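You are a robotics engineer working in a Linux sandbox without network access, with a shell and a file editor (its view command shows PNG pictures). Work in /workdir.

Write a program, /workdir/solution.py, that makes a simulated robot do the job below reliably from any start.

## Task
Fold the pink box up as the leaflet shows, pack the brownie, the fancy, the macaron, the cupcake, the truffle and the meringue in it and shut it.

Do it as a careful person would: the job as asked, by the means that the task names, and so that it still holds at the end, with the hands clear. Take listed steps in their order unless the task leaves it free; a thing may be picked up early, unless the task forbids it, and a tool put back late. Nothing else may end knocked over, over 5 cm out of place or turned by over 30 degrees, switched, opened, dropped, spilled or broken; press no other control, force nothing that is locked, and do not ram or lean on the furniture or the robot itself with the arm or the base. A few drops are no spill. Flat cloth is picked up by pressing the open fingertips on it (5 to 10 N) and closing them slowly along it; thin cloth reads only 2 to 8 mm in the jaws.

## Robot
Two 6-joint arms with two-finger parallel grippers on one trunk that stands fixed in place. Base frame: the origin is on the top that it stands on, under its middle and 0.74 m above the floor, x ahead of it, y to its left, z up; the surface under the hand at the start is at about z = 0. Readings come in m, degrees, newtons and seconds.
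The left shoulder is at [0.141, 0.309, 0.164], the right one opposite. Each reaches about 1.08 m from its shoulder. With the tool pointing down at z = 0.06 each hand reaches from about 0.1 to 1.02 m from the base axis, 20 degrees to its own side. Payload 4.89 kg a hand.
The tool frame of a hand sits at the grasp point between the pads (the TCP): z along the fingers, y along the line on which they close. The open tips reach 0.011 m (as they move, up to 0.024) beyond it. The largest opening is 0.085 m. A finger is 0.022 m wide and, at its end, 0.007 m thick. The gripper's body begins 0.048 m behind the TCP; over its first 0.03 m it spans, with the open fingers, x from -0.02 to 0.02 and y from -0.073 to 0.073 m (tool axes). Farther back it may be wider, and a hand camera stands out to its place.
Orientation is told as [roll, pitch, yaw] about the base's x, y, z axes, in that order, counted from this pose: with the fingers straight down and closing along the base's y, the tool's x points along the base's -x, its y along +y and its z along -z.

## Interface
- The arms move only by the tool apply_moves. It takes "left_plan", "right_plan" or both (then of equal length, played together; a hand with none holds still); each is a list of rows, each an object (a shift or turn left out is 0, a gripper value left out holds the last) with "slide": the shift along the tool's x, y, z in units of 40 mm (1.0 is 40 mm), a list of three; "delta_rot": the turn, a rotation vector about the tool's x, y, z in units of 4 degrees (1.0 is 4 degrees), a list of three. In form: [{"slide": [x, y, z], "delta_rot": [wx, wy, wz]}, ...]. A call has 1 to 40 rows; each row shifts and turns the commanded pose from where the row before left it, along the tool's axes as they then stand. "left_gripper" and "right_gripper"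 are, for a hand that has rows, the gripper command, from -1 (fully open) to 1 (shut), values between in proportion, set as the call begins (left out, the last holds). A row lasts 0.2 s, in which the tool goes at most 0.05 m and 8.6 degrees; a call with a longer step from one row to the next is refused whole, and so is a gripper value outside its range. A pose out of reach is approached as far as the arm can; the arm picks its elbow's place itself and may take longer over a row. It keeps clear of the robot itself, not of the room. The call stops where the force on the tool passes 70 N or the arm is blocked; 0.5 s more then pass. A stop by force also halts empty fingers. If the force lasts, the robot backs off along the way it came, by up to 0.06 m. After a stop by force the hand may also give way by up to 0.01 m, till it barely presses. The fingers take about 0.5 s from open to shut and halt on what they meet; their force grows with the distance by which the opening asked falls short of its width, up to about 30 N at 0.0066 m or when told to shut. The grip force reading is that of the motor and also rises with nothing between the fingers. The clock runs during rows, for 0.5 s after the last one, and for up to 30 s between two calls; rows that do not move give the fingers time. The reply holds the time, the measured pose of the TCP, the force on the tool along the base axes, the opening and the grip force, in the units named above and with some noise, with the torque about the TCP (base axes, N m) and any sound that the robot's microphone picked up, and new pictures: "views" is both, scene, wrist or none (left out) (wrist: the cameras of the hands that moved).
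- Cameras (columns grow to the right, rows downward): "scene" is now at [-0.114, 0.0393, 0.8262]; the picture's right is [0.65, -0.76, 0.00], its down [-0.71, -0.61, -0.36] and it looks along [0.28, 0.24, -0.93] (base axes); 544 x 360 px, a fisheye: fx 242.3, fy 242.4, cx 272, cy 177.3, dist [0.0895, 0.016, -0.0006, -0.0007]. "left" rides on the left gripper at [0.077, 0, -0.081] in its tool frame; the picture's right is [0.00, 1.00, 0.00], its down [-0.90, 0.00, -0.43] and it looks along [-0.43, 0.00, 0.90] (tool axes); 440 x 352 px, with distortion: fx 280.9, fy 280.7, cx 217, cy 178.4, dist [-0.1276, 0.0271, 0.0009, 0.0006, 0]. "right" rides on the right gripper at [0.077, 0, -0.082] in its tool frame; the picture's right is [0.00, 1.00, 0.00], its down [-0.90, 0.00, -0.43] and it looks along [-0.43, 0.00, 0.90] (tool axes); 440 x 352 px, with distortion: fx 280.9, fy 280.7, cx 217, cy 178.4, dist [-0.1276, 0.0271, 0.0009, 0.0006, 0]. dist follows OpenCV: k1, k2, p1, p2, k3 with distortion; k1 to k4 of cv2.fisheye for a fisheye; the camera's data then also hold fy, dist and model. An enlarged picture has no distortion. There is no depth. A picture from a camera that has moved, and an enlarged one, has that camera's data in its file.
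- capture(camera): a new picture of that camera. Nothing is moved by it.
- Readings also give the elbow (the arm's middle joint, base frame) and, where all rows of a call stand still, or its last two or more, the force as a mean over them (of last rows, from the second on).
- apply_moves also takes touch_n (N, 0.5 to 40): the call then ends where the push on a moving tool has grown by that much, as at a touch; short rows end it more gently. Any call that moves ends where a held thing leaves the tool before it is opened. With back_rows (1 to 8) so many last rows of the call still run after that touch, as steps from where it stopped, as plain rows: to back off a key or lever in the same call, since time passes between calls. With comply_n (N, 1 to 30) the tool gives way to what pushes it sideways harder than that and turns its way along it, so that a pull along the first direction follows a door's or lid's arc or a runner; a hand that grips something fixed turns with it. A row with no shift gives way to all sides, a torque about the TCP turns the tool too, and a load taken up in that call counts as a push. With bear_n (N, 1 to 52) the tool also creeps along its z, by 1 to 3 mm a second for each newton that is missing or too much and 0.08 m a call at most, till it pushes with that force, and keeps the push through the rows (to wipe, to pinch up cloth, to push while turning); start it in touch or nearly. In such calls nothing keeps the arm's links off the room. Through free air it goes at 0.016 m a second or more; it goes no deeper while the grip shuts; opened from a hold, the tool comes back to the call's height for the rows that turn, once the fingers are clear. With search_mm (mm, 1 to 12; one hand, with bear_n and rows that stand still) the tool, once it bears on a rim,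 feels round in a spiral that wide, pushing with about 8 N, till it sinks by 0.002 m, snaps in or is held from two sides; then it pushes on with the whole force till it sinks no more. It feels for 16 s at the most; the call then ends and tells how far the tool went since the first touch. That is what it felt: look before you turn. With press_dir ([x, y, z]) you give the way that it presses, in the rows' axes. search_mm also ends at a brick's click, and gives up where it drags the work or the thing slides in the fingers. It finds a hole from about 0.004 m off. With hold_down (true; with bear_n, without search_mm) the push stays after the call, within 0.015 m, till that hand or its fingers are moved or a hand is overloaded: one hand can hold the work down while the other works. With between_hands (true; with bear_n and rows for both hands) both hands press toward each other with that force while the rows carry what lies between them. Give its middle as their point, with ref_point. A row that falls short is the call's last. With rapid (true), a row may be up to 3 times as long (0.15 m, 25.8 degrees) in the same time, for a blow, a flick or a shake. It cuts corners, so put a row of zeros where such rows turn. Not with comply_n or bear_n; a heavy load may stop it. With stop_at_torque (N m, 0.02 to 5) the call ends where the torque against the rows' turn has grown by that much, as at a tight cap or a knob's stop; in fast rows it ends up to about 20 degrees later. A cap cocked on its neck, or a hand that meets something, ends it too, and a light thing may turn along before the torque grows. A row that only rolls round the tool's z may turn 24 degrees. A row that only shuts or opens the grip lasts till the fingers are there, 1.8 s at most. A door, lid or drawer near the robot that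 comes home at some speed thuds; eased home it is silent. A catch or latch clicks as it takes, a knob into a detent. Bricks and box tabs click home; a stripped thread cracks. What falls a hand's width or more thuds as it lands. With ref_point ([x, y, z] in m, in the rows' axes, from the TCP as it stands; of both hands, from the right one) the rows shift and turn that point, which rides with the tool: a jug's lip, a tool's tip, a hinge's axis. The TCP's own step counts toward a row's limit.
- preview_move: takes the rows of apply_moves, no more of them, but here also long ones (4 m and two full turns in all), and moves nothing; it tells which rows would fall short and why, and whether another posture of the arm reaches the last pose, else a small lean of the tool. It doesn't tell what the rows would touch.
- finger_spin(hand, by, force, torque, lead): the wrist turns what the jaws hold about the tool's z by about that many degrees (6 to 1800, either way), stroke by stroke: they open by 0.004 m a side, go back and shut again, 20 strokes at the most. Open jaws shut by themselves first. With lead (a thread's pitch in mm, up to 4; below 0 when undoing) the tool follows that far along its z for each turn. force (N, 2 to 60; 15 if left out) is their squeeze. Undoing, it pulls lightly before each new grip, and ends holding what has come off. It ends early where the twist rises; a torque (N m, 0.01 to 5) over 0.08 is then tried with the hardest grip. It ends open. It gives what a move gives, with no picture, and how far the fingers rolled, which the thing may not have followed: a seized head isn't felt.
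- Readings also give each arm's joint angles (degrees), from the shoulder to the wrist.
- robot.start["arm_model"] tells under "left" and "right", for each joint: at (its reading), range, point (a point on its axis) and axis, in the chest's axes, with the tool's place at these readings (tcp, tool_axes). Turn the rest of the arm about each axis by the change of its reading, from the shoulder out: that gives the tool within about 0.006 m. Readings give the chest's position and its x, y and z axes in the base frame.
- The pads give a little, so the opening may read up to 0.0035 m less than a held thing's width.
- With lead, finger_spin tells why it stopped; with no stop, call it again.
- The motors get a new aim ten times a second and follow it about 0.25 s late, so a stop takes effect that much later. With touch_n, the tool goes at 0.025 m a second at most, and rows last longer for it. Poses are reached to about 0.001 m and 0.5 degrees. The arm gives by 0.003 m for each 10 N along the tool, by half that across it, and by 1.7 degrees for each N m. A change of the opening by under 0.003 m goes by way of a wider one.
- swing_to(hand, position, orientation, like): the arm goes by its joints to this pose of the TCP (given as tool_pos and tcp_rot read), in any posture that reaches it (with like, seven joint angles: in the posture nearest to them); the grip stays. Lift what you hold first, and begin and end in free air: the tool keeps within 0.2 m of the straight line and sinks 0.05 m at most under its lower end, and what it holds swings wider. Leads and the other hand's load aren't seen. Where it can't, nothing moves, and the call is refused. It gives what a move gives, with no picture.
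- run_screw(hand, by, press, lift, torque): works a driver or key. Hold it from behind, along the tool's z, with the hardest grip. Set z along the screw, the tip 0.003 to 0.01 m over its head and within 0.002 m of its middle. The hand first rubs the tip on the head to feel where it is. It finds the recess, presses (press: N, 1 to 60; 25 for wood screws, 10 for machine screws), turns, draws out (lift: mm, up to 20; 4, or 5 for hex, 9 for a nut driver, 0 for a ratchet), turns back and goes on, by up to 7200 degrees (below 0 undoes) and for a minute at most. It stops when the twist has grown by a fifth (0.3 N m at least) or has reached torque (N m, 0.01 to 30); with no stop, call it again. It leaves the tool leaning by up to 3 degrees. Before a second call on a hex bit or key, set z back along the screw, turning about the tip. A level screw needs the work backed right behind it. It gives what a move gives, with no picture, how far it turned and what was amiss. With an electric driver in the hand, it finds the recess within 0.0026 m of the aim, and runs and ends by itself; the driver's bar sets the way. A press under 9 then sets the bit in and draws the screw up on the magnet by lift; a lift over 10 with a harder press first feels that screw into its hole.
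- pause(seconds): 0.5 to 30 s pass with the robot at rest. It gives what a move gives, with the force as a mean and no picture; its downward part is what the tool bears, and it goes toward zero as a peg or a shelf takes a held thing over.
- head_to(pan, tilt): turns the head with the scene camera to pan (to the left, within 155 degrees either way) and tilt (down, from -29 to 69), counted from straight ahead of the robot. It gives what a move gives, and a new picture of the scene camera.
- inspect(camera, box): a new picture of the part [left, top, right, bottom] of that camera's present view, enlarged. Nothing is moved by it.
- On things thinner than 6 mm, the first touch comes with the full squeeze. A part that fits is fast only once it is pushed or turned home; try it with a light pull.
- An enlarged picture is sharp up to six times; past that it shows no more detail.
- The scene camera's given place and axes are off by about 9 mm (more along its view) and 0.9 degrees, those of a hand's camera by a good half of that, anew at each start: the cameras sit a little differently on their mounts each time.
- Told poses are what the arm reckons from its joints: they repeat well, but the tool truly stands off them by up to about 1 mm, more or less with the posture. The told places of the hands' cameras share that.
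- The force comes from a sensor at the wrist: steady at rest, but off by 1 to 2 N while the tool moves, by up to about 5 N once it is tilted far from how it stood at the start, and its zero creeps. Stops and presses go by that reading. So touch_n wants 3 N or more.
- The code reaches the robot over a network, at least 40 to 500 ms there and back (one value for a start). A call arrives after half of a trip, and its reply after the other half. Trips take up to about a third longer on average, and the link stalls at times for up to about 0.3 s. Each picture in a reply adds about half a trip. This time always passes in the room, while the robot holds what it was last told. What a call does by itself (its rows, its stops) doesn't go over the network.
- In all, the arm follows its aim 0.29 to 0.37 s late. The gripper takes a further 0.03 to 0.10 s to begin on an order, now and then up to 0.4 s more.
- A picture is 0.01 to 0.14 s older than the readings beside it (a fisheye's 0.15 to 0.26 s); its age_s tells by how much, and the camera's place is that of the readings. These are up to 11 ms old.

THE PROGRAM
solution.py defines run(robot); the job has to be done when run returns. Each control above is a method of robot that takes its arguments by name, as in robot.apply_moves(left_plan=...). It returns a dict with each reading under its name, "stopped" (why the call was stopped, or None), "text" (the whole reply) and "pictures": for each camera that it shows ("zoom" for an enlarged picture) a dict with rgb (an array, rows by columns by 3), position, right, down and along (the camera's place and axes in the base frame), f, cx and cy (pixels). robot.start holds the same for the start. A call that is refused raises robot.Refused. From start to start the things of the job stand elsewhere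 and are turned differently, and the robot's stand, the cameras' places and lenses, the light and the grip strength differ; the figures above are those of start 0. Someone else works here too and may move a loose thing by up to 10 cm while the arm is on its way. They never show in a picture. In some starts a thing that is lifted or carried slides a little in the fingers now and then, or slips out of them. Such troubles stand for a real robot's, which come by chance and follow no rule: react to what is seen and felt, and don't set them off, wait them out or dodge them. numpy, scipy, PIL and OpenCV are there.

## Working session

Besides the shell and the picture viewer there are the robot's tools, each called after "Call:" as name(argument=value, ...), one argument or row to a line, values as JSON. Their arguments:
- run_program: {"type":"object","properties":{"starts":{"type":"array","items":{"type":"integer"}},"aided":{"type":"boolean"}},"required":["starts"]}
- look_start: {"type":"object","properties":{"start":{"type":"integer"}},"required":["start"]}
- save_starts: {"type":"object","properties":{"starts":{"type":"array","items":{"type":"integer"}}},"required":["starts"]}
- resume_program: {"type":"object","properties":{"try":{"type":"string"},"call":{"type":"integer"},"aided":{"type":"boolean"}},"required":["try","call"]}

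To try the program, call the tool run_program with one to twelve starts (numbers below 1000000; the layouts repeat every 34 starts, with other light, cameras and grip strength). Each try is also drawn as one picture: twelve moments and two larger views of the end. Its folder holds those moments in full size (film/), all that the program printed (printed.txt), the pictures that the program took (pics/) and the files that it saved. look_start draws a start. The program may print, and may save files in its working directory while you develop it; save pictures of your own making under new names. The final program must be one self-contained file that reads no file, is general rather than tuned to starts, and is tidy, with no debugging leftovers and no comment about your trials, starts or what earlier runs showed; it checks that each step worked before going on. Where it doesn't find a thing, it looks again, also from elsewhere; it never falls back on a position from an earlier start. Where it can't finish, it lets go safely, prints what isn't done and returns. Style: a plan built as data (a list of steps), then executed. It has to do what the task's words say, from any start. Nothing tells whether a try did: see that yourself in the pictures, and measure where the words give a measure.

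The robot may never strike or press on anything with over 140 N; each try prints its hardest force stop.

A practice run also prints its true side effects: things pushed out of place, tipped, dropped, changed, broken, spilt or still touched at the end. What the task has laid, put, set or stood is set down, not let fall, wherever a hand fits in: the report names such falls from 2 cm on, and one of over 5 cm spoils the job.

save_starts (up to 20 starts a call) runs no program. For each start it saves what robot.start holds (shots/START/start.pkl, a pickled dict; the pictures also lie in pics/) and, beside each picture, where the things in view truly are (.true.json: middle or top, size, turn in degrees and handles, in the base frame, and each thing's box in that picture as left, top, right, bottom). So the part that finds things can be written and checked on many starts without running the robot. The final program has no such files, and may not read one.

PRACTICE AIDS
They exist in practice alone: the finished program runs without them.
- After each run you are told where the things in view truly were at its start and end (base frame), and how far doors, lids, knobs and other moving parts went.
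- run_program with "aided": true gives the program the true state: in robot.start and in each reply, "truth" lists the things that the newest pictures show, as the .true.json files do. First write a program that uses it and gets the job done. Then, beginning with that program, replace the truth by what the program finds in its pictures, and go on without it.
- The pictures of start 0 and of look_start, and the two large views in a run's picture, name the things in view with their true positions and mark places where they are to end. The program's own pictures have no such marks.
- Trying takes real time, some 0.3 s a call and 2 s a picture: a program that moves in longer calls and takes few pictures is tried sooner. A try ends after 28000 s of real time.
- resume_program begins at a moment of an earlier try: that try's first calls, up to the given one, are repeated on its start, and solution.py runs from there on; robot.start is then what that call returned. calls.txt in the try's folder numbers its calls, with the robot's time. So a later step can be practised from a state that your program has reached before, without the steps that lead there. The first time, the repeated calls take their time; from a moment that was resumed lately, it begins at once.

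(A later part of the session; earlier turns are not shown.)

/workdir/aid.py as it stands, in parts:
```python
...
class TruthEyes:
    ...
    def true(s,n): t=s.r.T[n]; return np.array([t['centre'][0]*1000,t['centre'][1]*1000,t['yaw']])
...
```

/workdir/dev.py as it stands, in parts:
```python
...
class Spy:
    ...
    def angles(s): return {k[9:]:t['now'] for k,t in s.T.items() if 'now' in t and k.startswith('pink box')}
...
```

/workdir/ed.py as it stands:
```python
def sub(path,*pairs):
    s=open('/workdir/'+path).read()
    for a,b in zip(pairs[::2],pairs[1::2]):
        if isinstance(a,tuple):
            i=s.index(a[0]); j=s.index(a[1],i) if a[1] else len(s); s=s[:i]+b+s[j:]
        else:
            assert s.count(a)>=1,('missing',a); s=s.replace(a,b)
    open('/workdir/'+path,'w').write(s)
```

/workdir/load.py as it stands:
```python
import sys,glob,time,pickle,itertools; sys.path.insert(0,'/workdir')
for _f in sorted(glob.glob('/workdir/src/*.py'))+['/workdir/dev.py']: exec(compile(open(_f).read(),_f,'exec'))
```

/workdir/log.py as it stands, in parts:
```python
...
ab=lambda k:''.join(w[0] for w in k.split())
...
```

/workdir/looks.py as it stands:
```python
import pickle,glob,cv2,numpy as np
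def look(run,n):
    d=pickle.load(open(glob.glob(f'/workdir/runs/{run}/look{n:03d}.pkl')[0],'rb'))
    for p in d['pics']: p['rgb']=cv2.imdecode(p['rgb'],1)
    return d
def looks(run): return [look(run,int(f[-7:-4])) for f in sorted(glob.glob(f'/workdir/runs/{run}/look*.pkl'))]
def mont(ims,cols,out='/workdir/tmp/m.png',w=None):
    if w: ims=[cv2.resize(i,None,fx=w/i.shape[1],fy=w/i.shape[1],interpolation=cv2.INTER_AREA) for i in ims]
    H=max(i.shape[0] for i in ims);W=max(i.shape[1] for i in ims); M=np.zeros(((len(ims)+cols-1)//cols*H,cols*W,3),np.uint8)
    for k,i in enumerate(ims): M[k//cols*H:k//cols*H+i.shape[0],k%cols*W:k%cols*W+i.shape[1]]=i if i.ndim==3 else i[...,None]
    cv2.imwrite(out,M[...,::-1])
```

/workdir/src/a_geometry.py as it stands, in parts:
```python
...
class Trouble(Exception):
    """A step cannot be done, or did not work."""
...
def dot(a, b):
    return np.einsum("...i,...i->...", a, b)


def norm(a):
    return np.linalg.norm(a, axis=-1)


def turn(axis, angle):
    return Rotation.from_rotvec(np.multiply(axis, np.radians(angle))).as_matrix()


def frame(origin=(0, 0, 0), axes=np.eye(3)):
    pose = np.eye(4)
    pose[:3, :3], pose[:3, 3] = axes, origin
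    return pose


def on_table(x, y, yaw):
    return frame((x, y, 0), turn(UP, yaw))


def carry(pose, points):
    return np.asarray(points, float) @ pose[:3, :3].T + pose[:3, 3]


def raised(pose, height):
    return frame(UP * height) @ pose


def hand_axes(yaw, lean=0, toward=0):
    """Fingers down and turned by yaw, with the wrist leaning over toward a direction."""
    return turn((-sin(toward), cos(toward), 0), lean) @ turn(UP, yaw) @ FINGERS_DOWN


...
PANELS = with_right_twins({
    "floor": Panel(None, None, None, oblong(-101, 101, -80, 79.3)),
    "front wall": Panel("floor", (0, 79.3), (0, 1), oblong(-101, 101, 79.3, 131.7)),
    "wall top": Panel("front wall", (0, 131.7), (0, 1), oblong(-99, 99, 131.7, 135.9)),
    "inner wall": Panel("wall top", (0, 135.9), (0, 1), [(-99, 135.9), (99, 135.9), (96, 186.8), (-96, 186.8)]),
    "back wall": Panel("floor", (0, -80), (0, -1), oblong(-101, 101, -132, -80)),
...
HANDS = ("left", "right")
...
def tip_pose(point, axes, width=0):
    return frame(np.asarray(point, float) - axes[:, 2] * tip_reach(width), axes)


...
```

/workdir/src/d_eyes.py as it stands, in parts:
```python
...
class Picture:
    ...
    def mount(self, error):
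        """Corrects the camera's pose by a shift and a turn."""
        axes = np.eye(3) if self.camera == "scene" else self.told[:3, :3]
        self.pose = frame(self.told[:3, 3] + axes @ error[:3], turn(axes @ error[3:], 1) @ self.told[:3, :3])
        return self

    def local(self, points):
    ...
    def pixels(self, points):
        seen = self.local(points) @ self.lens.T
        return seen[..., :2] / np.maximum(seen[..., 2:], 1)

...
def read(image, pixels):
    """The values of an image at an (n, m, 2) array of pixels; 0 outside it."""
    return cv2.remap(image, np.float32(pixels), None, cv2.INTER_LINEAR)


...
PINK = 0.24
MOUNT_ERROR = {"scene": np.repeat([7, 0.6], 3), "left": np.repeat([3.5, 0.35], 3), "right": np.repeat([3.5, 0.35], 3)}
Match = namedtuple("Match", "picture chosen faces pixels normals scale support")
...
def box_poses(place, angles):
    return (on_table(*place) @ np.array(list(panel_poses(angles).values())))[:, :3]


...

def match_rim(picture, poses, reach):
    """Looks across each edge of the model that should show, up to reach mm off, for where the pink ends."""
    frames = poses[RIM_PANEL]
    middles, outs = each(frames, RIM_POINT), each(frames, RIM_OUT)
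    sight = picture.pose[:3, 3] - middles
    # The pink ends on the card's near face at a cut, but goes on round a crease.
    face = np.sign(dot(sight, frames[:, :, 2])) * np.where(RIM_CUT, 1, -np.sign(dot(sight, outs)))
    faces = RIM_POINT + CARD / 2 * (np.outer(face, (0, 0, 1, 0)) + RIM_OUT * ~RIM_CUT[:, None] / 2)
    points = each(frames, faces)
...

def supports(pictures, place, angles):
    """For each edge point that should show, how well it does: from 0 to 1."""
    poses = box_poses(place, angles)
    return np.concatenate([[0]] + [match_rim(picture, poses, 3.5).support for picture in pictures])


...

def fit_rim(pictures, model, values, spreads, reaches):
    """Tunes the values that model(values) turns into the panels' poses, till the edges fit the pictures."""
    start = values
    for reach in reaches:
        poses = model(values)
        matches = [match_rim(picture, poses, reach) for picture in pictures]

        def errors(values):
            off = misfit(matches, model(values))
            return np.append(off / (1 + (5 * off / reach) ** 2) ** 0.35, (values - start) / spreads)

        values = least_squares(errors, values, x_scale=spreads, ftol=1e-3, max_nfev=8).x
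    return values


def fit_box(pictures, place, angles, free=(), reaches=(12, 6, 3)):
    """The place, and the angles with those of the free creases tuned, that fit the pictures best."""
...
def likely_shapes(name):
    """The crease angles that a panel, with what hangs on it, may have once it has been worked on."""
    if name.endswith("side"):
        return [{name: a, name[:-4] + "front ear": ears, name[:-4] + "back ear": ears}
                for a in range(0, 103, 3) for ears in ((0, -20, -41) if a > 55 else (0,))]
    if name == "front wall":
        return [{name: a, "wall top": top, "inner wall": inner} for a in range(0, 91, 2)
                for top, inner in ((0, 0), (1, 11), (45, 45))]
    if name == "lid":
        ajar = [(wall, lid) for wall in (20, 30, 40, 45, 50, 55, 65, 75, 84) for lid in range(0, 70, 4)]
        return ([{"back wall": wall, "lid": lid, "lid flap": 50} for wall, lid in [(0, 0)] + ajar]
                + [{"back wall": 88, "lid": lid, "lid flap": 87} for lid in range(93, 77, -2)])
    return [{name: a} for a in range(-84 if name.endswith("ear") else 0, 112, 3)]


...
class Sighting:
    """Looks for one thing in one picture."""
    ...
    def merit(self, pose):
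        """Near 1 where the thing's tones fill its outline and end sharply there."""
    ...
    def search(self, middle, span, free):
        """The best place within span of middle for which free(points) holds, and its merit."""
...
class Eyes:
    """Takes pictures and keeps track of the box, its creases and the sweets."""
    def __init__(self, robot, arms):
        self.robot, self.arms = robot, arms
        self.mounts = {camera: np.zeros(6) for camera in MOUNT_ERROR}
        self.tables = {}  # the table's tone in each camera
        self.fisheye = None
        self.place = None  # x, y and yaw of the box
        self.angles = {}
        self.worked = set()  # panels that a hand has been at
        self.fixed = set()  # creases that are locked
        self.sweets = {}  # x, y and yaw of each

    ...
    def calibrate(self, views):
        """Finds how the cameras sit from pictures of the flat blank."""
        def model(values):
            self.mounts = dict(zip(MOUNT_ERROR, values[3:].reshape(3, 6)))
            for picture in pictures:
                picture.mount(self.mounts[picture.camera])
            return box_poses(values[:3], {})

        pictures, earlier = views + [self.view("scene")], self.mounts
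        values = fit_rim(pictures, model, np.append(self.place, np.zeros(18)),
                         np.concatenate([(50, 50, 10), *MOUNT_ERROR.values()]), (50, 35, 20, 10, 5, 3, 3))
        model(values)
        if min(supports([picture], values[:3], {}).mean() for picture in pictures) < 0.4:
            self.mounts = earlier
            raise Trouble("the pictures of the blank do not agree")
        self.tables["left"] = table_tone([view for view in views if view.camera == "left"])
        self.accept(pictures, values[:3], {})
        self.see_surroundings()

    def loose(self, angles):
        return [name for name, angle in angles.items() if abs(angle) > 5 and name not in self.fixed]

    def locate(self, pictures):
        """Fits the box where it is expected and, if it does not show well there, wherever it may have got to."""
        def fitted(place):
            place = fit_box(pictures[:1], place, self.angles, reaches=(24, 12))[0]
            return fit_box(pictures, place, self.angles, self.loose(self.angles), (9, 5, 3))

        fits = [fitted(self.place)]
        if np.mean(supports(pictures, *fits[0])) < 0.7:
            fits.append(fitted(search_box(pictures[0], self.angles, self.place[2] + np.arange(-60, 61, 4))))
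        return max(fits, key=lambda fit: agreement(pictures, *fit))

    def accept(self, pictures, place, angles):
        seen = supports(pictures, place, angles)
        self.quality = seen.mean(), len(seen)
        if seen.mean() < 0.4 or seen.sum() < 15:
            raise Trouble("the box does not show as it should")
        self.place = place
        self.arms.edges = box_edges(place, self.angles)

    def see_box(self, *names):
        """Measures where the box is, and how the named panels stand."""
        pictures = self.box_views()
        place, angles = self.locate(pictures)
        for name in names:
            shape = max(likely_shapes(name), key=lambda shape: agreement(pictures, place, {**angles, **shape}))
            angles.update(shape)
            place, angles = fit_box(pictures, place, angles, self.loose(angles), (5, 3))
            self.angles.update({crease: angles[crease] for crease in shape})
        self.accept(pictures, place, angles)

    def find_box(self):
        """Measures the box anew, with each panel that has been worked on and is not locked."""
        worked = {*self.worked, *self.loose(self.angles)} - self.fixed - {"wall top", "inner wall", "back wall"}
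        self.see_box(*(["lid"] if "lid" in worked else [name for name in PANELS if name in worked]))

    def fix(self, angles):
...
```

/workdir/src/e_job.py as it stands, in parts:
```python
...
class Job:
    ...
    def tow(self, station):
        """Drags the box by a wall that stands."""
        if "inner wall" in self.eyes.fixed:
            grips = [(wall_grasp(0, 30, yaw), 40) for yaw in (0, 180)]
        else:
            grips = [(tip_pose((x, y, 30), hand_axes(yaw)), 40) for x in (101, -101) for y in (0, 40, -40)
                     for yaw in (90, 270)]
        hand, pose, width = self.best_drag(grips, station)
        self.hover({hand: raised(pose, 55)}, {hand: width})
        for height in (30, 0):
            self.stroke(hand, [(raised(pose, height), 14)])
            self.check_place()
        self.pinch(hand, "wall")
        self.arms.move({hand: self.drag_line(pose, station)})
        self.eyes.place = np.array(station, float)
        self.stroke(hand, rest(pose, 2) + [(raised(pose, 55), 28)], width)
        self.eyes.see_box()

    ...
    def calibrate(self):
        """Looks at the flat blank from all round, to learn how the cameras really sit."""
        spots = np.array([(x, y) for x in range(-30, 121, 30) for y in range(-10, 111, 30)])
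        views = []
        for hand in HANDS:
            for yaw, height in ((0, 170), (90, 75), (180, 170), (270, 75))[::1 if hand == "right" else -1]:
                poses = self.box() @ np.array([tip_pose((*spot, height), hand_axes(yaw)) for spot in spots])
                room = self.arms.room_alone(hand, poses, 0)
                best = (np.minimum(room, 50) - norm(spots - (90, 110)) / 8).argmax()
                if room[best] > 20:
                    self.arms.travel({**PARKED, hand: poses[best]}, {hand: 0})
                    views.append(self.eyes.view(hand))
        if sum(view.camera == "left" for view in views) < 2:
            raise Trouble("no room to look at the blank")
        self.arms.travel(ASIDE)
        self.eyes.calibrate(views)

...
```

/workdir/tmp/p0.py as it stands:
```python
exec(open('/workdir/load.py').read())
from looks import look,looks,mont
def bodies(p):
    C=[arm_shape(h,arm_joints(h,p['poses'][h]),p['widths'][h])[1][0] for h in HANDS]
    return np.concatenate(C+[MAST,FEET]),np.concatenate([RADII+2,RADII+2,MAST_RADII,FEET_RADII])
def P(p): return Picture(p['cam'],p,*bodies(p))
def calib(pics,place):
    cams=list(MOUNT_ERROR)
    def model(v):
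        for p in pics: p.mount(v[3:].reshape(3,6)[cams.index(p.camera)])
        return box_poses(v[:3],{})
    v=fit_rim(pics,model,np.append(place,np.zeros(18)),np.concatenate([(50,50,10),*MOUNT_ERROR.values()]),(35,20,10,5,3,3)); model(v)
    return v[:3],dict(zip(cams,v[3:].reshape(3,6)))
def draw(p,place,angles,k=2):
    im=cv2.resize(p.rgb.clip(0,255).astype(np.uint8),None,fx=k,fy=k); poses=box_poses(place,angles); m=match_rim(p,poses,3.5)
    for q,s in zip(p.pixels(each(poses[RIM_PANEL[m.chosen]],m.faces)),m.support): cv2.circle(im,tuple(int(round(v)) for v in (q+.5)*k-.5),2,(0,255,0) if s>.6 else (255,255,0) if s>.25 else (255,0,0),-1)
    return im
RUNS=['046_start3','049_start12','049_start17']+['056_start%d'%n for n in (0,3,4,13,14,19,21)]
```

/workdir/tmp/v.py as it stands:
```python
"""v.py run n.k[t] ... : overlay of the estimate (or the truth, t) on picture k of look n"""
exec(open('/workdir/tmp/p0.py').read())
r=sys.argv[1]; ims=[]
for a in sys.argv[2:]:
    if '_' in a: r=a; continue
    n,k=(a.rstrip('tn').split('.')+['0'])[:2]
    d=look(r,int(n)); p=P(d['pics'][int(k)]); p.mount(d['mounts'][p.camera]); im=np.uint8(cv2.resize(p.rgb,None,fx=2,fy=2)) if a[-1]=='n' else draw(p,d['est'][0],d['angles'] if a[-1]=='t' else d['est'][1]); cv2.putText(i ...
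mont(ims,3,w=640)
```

View /workdir/tmp/m.png

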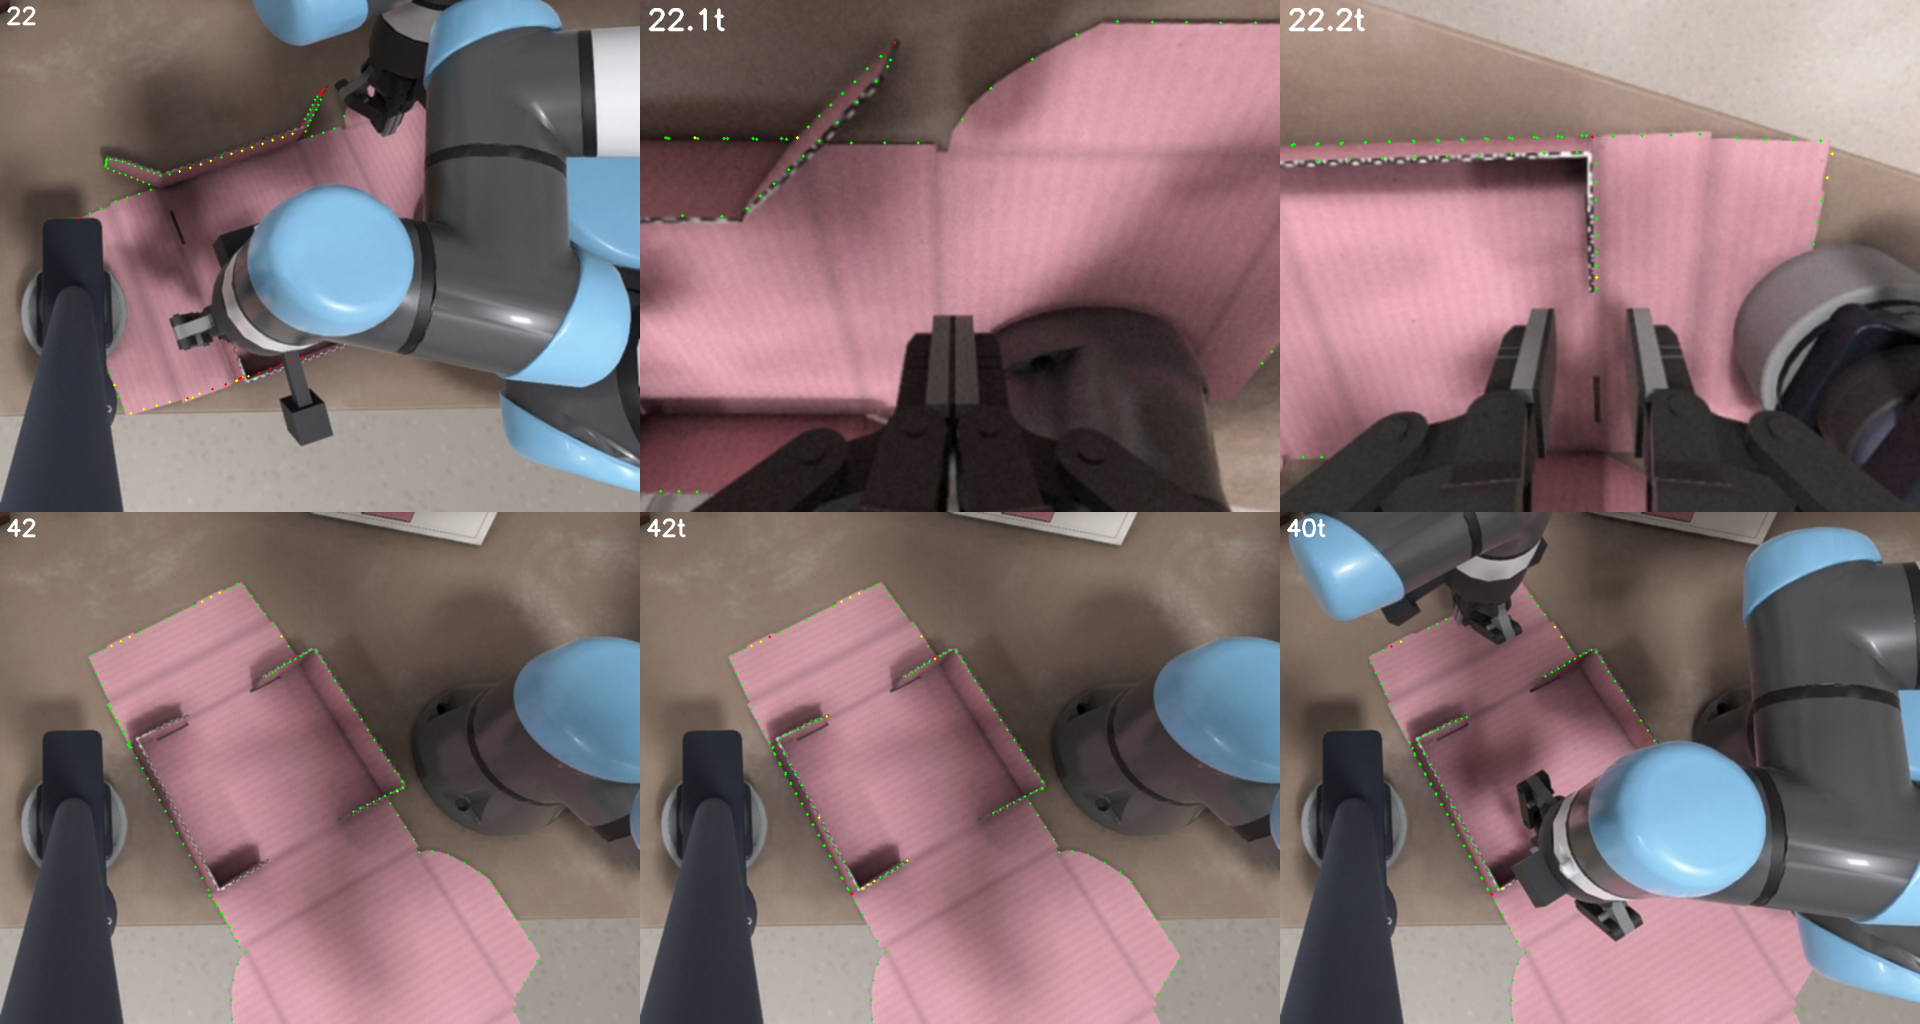

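```bash
cd /workdir && export OMP_NUM_THREADS=1 && python3 - <<'E'
from ed import sub
sub('src/d_eyes.py',('def supports(','def fit_rim'),'''def edges_seen(pictures, place, angles):
    """The length of edge, in cm, that shows where the model has it, and the length that should.

    Edges of the model that fall on one another in a picture count once.
    """
    poses, seen, due = box_poses(place, angles), 0, 1
    for picture in pictures:
        m = match_rim(picture, poses, 4)
        apart = (m.pixels[:, None] - m.pixels) / m.scale[:, None]
        crowd = np.clip(1 - norm(apart) / 10, 0, 1) * np.clip(2 - np.abs(dot(apart, m.normals)) / 1.5, 0, 1)
        seen, due = seen + (m.support / crowd.sum(0)).sum(), due + (1 / crowd.sum(0)).sum()
    return seen, due


def share_seen(pictures, place, angles):
    return np.divide(*edges_seen(pictures, place, angles))


def agreement(pictures, place, angles):
    return np.dot(edges_seen(pictures, place, angles), (1, -0.4))


''','np.mean(supports(pictures, *fits[0]))','share_seen(pictures, *fits[0])','supports([picture], values[:3], {}).mean()','share_seen([picture], values[:3], {})',
('        seen = supports(','            raise Trouble("the box does not show'),'''        seen, due = edges_seen(pictures, place, angles)
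        self.quality = seen / due, due
        if seen < max(0.4 * due, 12):
''',
'''for a in range(0, 103, 3) for ears in ((0, -20, -41) if a > 55 else (0,))]''','''for a in range(0, 103, 3) for ears in ((0, -20, -41) if a > 55 else (0,))] + [{name: a} for a in range(75, 103, 3)]''')
sub('src/e_job.py','''            grips = [(tip_pose((x, y, 30), hand_axes(yaw)), 40) for x in (101, -101) for y in (0, 40, -40)
                     for yaw in (90, 270)]''','''            sides = [PANELS[side].crease[0] for side in ("left side", "right side") if self.eyes.angles.get(side, 0) > 70]
            grips = [(tip_pose((x, y, 30), hand_axes(yaw)), 40) for x in sides for y in (0, 40, -40) for yaw in (90, 270)]''')
E
cat > tmp/q1.py <<'E'
"""replay of see_box on logged runs"""
exec(open('/workdir/tmp/p0.py').read()); import types; ab=lambda k:''.join(w[0] for w in k.split())
for r in sys.argv[1:]:
    E=Eyes(None,types.SimpleNamespace()); out=[]; errs=[]; t=time.time(); Q=[]
    for i,d in enumerate(looks(r)):
        if d['tag']!='box': continue
        E.box_views=lambda:[P(p).mount(d['mounts'][p['cam']]) for p in d['pics']]; E.fixed=d['fixed']; E.worked=d['worked']; E.place,E.angles=d['guess']; names=d['name']
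        try: E.see_box(*names)
        except Trouble: out.append(f'{i+1}!')
        e=E.place-d['place']; errs.append(e); Q.append(E.quality[0])
        bad=[n for n in names if abs(E.angles[n]-d['angles'].get(n,0))>3]
        if bad: out.append(f"{i+1}:"+','.join(f"{ab(n)}{E.angles[n]:.0f}/{d['angles'].get(n,0):.0f}" for n in bad))
    print(r,'mean',np.median(errs,0),'sd',np.std(errs,0),f'q{np.median(Q):.2f} min{min(Q):.2f} {(time.time()-t)/len(errs):.1f}s',' '.join(out),flush=True)
E
python3 tmp/q1.py 057_start3 057_start19 &
cat > tmp/q2.py <<'E'
exec(open('/workdir/tmp/p0.py').read())
for r in ['057_start5','057_start3','057_start13','057_start19']:
    d=look(r,2); pics=[P(p) for p in d['pics'][:-2]]; pl,m=calib(pics,d['place']); print(r,pl-d['place'],*m.values()); print('  each',*[fit_box([p],pl,{},reaches=(6,3,3))[0]-pl for p in pics])
    print('  hands',*[calib([p for p in pics if p.camera==h],d['place'])[0]-d['place'] for h in HANDS])
for r in RUNS:
    d=[d for d in [look(r,n) for n in range(1,14 if r!='056_start14' else 26)] if d['tag']=='calib'][0]; pics=[P(p) for p in d['pics']]
    print(r,*[calib([p for p in pics if p.camera==h],d['place'])[0]-d['place'] for h in HANDS])
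E
python3 tmp/q2.py; wait
```

```text
057_start5 [ 0.1  2.4 -0.5] [-1.6  0.3 -2.9  0.2  0.8  0.7] [ 4.5  4.7 -0.4 -0.2  0.2 -0.2] [-2.3 -3.8  8.7 -0.1 -0.3  0.4]
  each [-0.  -0.4  0.4] [-0.4 -0.1  0.5] [-0.7  1.1  0.4] [-0.6 -0.4  0.5] [ 0.2 -0.1 -0.1] [ 0.1 -0.  -0.1] [ 0.2 -0.1 -0.2] [ 0.3 -0.4 -0.1] [-0.  0. -0.]
  hands [-1.   1.8 -0.3] [ 1.3  1.7 -0.2]
057_start3 [ 0.2  0.9 -0.2] [ 5.5 -5.7 -6.1  0.8 -0.6 -0.6] [ 1.  -0.2  2.5 -0.   0.1 -0.2] [ 1.6  1.  -0.1  0.4  0.1  0.1]
  each [ 0.  -0.1  0.1] [-0.   0.4  0.1] [-0.3  0.3  0.1] [-0.2  0.1  0.1] [ 0.2 -0.4 -0.1] [-0.1 -0.9 -0.1] [ 0.  -0.1 -0.1] [ 0.2 -0.  -0. ] [0. 0. 0.]
  hands [-0.3  1.3 -0.3] [ 0.8  0.8 -0.3]
057_start13 [-0.5  1.3 -0.5] [ 12.5   1.7 -13.2   0.4  -0.5  -0.1] [ 3.   5.   4.9 -0.1 -0.1  0.3] [-1.7  0.2  8.9 -0.1  0.5 -0.3]
  each [ 0.1 -0.4  0. ] [-0.  -0.1 -0. ] [ 0.1 -0.1  0. ] [-0.2 -0.5  0.1] [-0.   0.1  0. ] [-0.1  0.4  0. ] [ 0.   0.2 -0. ] [0.1 0.2 0. ] [-0. -0.  0.]
  hands [-0.2  0.5 -0.1] [-1.   2.4 -0.9]
057_start19 [-0.3 -0.   0.2] [ -0.5   0.9 -10.6  -0.1  -0.2  -0.7] [ 3.4 -0.1 -2.6 -0.2 -0.   0.2] [ 1.3 -0.3  4.2 -0.5 -0.1 -0.4]
  each [-0.2  0.1 -0. ] [0.1 0.2 0. ] [-0.2  0.1 -0. ] [-0.   0.2 -0.1] [ 0.  -0.7  0. ] [-0.   0.2 -0. ] [ 0.  -0.1  0. ] [ 0.7 -0.7  0.1] [-0.  0.  0.]
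  hands [-0.3  0.2  0.2] [-0.9 -0.6 -0. ]
046_start3 [0.6 1.4 0.4] [1.2 0.8 0.4]
049_start12 [-1.4 -0.4  0.6] [-1.2  1.   0.8]
049_start17 [-0.8  1.7 -0.9] [ 1.6 -0.7 -0.4]
056_start0 [2.1 0.2 0.5] [ 0.7 -0.5  0.4]
056_start3 [0.3 0.9 0.6] [0.8 0.1 0.6]
056_start4 [-0.3  0.1  0.1] [-0.6 -1.9  0.7]
056_start13 [-0.1 -0.1  0.8] [-1.1  2.1  0. ]
056_start14 [-0.9  1.5 -0.6] [-0.3  1.2 -0.8]
056_start19 [ 0.6 -0.1  0.5] [-1.  -0.3 -0.2]
056_start21 [0.9 0.2 0.1] [ 1.4 -0.3 -0.1]
057_start3 mean [0.1 0.3 0.2] sd [0.6 0.6 0.2] q0.89 min0.81 0.3s 22:rfe0/91 40:rbe95/92
057_start19 mean [ 1.1 -0.3 -0. ] sd [0.7 0.6 0.2] q0.91 min0.78 0.2s 
```

```bash
cd /workdir && export OMP_NUM_THREADS=1 && cat > tmp/q3.py <<'E'
exec(open('/workdir/tmp/p0.py').read())
for r,ns in (('057_start5',(10,11,13,14,15)),('057_start3',(13,14)),('057_start19',(13,14))):
  for n in ns:
    d=look(r,n); B=np.linalg.inv(on_table(*d['place'])); print(r,n,d['t'],d['place'],d['est'][0]-d['place'],*[(B@d['pics'][0]['poses'][h])[:3,2:].T.round(2).tolist() for h in HANDS])
E
python3 tmp/q3.py; grep -n "" runs/057_start5/calls.txt | awk -F'[ :]+' '1' | sed -n '100,125p' | cut -c1-150; python3 tmp/v.py 057_start5 11 11.1 11.2 057_start3 22.2 22t 057_start5 57.2
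```

```text
057_start5 10 146.1 [  97. -186.    7.] [ 0.3  2.8 -0.6] [[0.0, 0.0, -1.0], [343.99, 477.74, 330.0]] [[-0.0, -0.0, -1.0], [101.03, 41.7, 109.1]]
057_start5 11 152.8 [  97. -186.    7.] [ 0.3  2.7 -0.5] [[-0.13, 0.22, -0.97], [63.02, 6.97, 92.6]] [[-0.0, -0.0, -1.0], [-168.59, 24.33, 99.1]]
057_start5 13 175.0 [  99. -187.    7.] [ 1.2  2.5 -0.8] [[0.0, 0.0, -1.0], [246.92, 923.79, 381.2]] [[0.0, 0.0, -1.0], [-355.44, -31.11, 300.0]]
057_start5 14 185.6 [  99. -187.    7.] [ 1.3  2.1 -0.8] [[-0.44, -0.24, -0.87], [51.17, 18.0, 94.9]] [[-0.0, 0.01, -1.0], [-168.27, 24.49, 98.8]]
057_start5 15 211.0 [ 102. -187.    7.] [ 1.3  1.8 -0.8] [[-0.44, -0.24, -0.87], [47.95, 17.99, 94.0]] [[-0.0, 0.01, -1.0], [-107.97, 23.23, 101.8]]
057_start3 13 152.4 [  97. -186.    7.] [0.8 1.  0.3] [[-0.13, 0.22, -0.97], [62.84, 5.48, 94.7]] [[0.0, 0.0, -1.0], [-168.58, 20.3, 98.1]]
057_start3 14 175.9 [ 101. -185.    6.] [0.9 0.3 0.6] [[-0.13, 0.22, -0.97], [59.05, 5.96, 94.6]] [[-0.0, 0.0, -1.0], [-109.68, 18.37, 100.6]]
057_start19 13 180.9 [  97. -183.    7.] [ 0.5  0.4 -0.2] [[-0.13, 0.23, -0.97], [63.96, 3.94, 92.3]] [[-0.0, 0.0, -1.0], [-168.96, 21.35, 99.4]]
057_start19 14 207.8 [  99. -183.    7.] [ 0.2 -0.1 -0.4] [[-0.13, 0.22, -0.97], [62.07, 4.17, 91.8]] [[0.0, 0.0, -1.0], [-108.19, 20.64, 102.1]]
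100:100 156.7 s preview_move
101:101 158.4 s apply_moves
102:102 162.3 s apply_moves
103:103 163.7 s apply_moves
104:104 165.2 s apply_moves
105:105 166.7 s apply_moves
106:106 168.2 s apply_moves
107:107 168.7 s preview_move
108:108 175.0 s apply_moves
109:109 175.2 s inspect
110:110 175.6 s inspect
111:111 177.5 s inspect
112:112 178.9 s preview_move
113:113 185.6 s apply_moves
114:114 185.8 s inspect
115:115 187.2 s pause
116:116 187.4 s capture
117:117 188.8 s pause
118:118 189.0 s capture
119:119 189.5 s preview_move
120:120 191.2 s apply_moves
121:121 198.5 s apply_moves
122:122 203.1 s apply_moves
123:123 207.8 s pause
124:124 209.7 s apply_moves
125:125 211.0 s apply_moves
```

View /workdir/tmp/m.png

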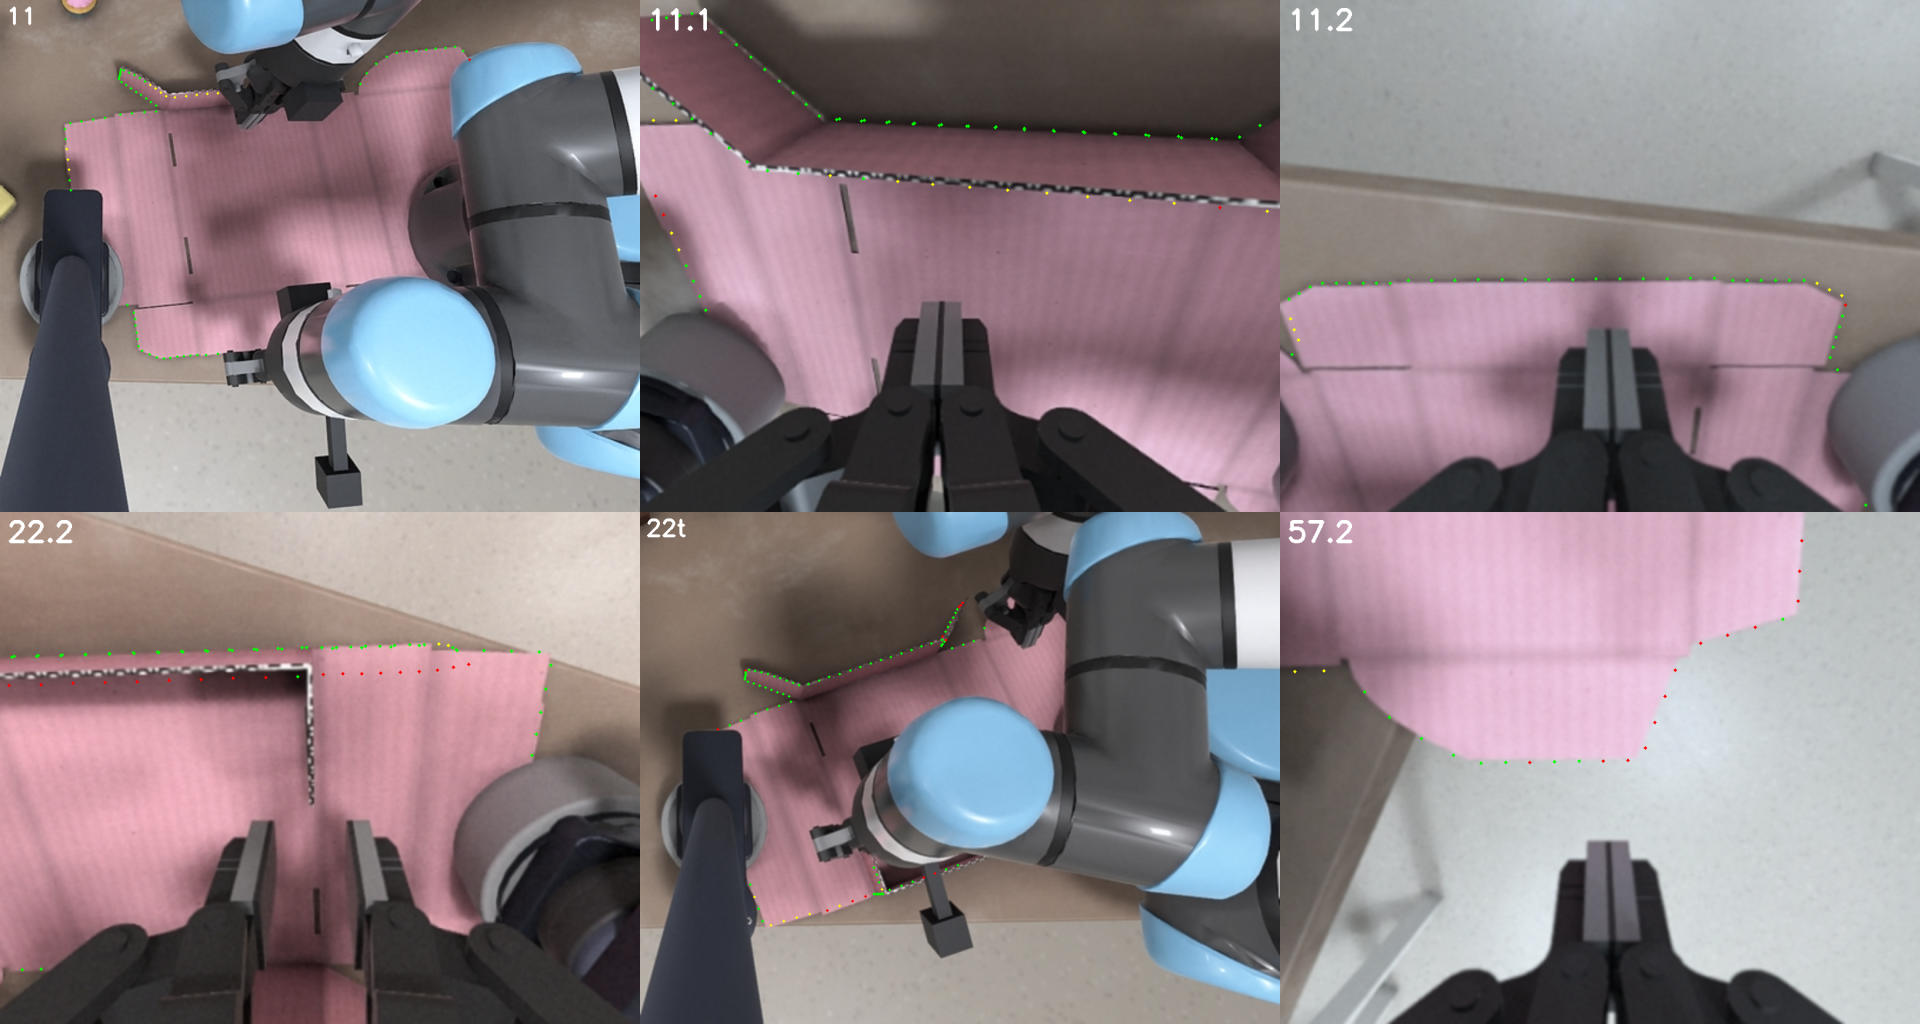

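```bash
cd /workdir && export OMP_NUM_THREADS=1 && python3 - <<'E'
from ed import sub
sub('src/d_eyes.py',
('        """Corrects the camera','        return self\n'),'''        """Corrects the camera's pose: a shift and a turn on its mount, and a shift of what carries it."""
        shift, twist = error[:6].reshape(2, 3) @ (np.eye(3) if self.camera == "scene" else self.told[:3, :3].T)
        self.pose = frame(self.told[:3, 3] + shift + error[6:], turn(twist, 1) @ self.told[:3, :3])
''',
('MOUNT_ERROR = {','Match = '),'''MOUNT_ERROR = {"scene": np.repeat([7, 0.6, 1], 3), **dict.fromkeys(HANDS, np.repeat([3.5, 0.35, 0.6], 3))}
''','np.zeros(6) for camera','np.zeros(9) for camera','reshape(3, 6)','reshape(3, 9)','np.zeros(18)','np.zeros(27)',
'def edges_seen(pictures, place, angles):','def edges_seen(pictures, place, angles, reach=4):','match_rim(picture, poses, 4)','match_rim(picture, poses, reach)',
'seen, due = edges_seen(pictures, place, angles)','seen, due = edges_seen(pictures, place, angles, 7)',
('        place, angles = self.locate(pictures)\n','    def find_box'),'''        place, angles = self.locate(pictures)
        for name in names:
            shapes = sorted(likely_shapes(name), key=lambda shape: -agreement(pictures, place, {**self.angles, **shape}))
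            rivals = []
            for shape in shapes:
                if len(rivals) < 4 and all(abs(shape[name] - rival[name]) > 6 for rival in rivals):
                    rivals.append({**self.angles, **shape})
            place, angles = max((fit_box(pictures, place, rival, self.loose(rival), (7, 5, 3)) for rival in rivals),
                                key=lambda fit: agreement(pictures, *fit))
            self.angles = angles
        self.accept(pictures, place, angles)

''')
sub('src/e_job.py','for x in range(-30, 121, 30) for y in range(-10, 111, 30)])','for x in range(-30, 151, 30) for y in range(-130, 141, 30)])',
'''            for yaw, height in ((0, 170), (90, 75), (180, 170), (270, 75))[::1 if hand == "right" else -1]:
''','''            for yaw, height, aim in rounds[::1 if hand == "right" else -1]:
''','''        views = []
''','''        rounds = (0, 150, (90, 110)), (90, 75, (120, -130)), (180, 130, (120, -100)), (270, 75, (90, 140))
        views = []
''','norm(spots - (90, 110)) / 8','norm(spots - aim) / 8')
E
python3 tmp/q1.py 057_start3 057_start19 057_start5 &
cat > tmp/q4.py <<'E'
exec(open('/workdir/tmp/p0.py').read()); ims=[]; true=lambda t:np.array([t['centre'][0]*1000,t['centre'][1]*1000,t['yaw']])
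for a in sys.argv[1:]:
    if '_' in a: r=a; continue
    d=look(r,int(a)); n=d['name']; p=P(d['pics'][0]).mount(d['mounts']['left']); S=Sighting(n,p,d['tables']['left']); t=d['truth'].get(n); T=true(t) if t else d.get('guess',d['pics'][0]['poses']['left'][:3,3]); pl,m=S.search(T,100,lambda q:q[:,0]>-999)
    pose=raised(on_table(*T),t['foot_top_z'][0]*1000 if t else 0); print(a,n,pl,round(m,2),T,round(S.merit(pose),2)); im=np.uint8(p.rgb)
    for q,col in ((pose,(0,255,0)),(on_table(*pl) if m else pose,(255,0,0))): cv2.polylines(im,[np.int32(np.round(cv2.convexHull(np.float32(p.pixels(carry(q,S.body))))[:,0]))],True,col)
    ims+=[im,np.uint8(255*np.dstack([S.layers[2],S.layers[1],S.layers[1]]).clip(0,1))]
mont(ims,4)
E
python3 tmp/q4.py 057_start5 71 057_start19 95; wait
```

```text
Traceback (most recent call last):
  File "/workdir/tmp/q4.py", line 4, in <module>
    d=look(r,int(a)); n=d['name']; p=P(d['pics'][0]).mount(d['mounts']['left']); S=Sighting(n,p,d['tables']['left']); t=d['truth'].get(n); T=true(t) if t else d.get('guess',d['pics'][0]['poses']['left'][:3,3]); pl,m=S.search(T,100,lambda q:q[:,0]>-999)
                                     ~~~~~~~~~~~~~~~~~~~~~^^^^^^^^^^^^^^^^^^^^^
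  File "/workdir/src/d_eyes.py", line 21, in mount
    self.pose = frame(self.told[:3, 3] + shift + error[6:], turn(twist, 1) @ self.told[:3, :3])
                      ~~~~~~~~~~~~~~~~~~~~~~~~~^~~~~~~~~~~
ValueError: operands could not be broadcast together with shapes (3,) (0,) 
Traceback (most recent call last):
  File "/workdir/tmp/q1.py", line 8, in <module>
    try: E.see_box(*names)
         ~~~~~~~~~^^^^^^^^
  File "/workdir/src/d_eyes.py", line 463, in see_box
    pictures = self.box_views()
  File "/workdir/tmp/q1.py", line 7, in <lambda>
    E.box_views=lambda:[P(p).mount(d['mounts'][p['cam']]) for p in d['pics']]; E.fixed=d['fixed']; E.worked=d['worked']; E.place,E.angles=d['guess']; names=d['name']
                        ~~~~~~~~~~^^^^^^^^^^^^^^^^^^^^^^^
  File "/workdir/src/d_eyes.py", line 21, in mount
    self.pose = frame(self.told[:3, 3] + shift + error[6:], turn(twist, 1) @ self.told[:3, :3])
                      ~~~~~~~~~~~~~~~~~~~~~~~~~^~~~~~~~~~~
ValueError: operands could not be broadcast together with shapes (3,) (0,) 
```

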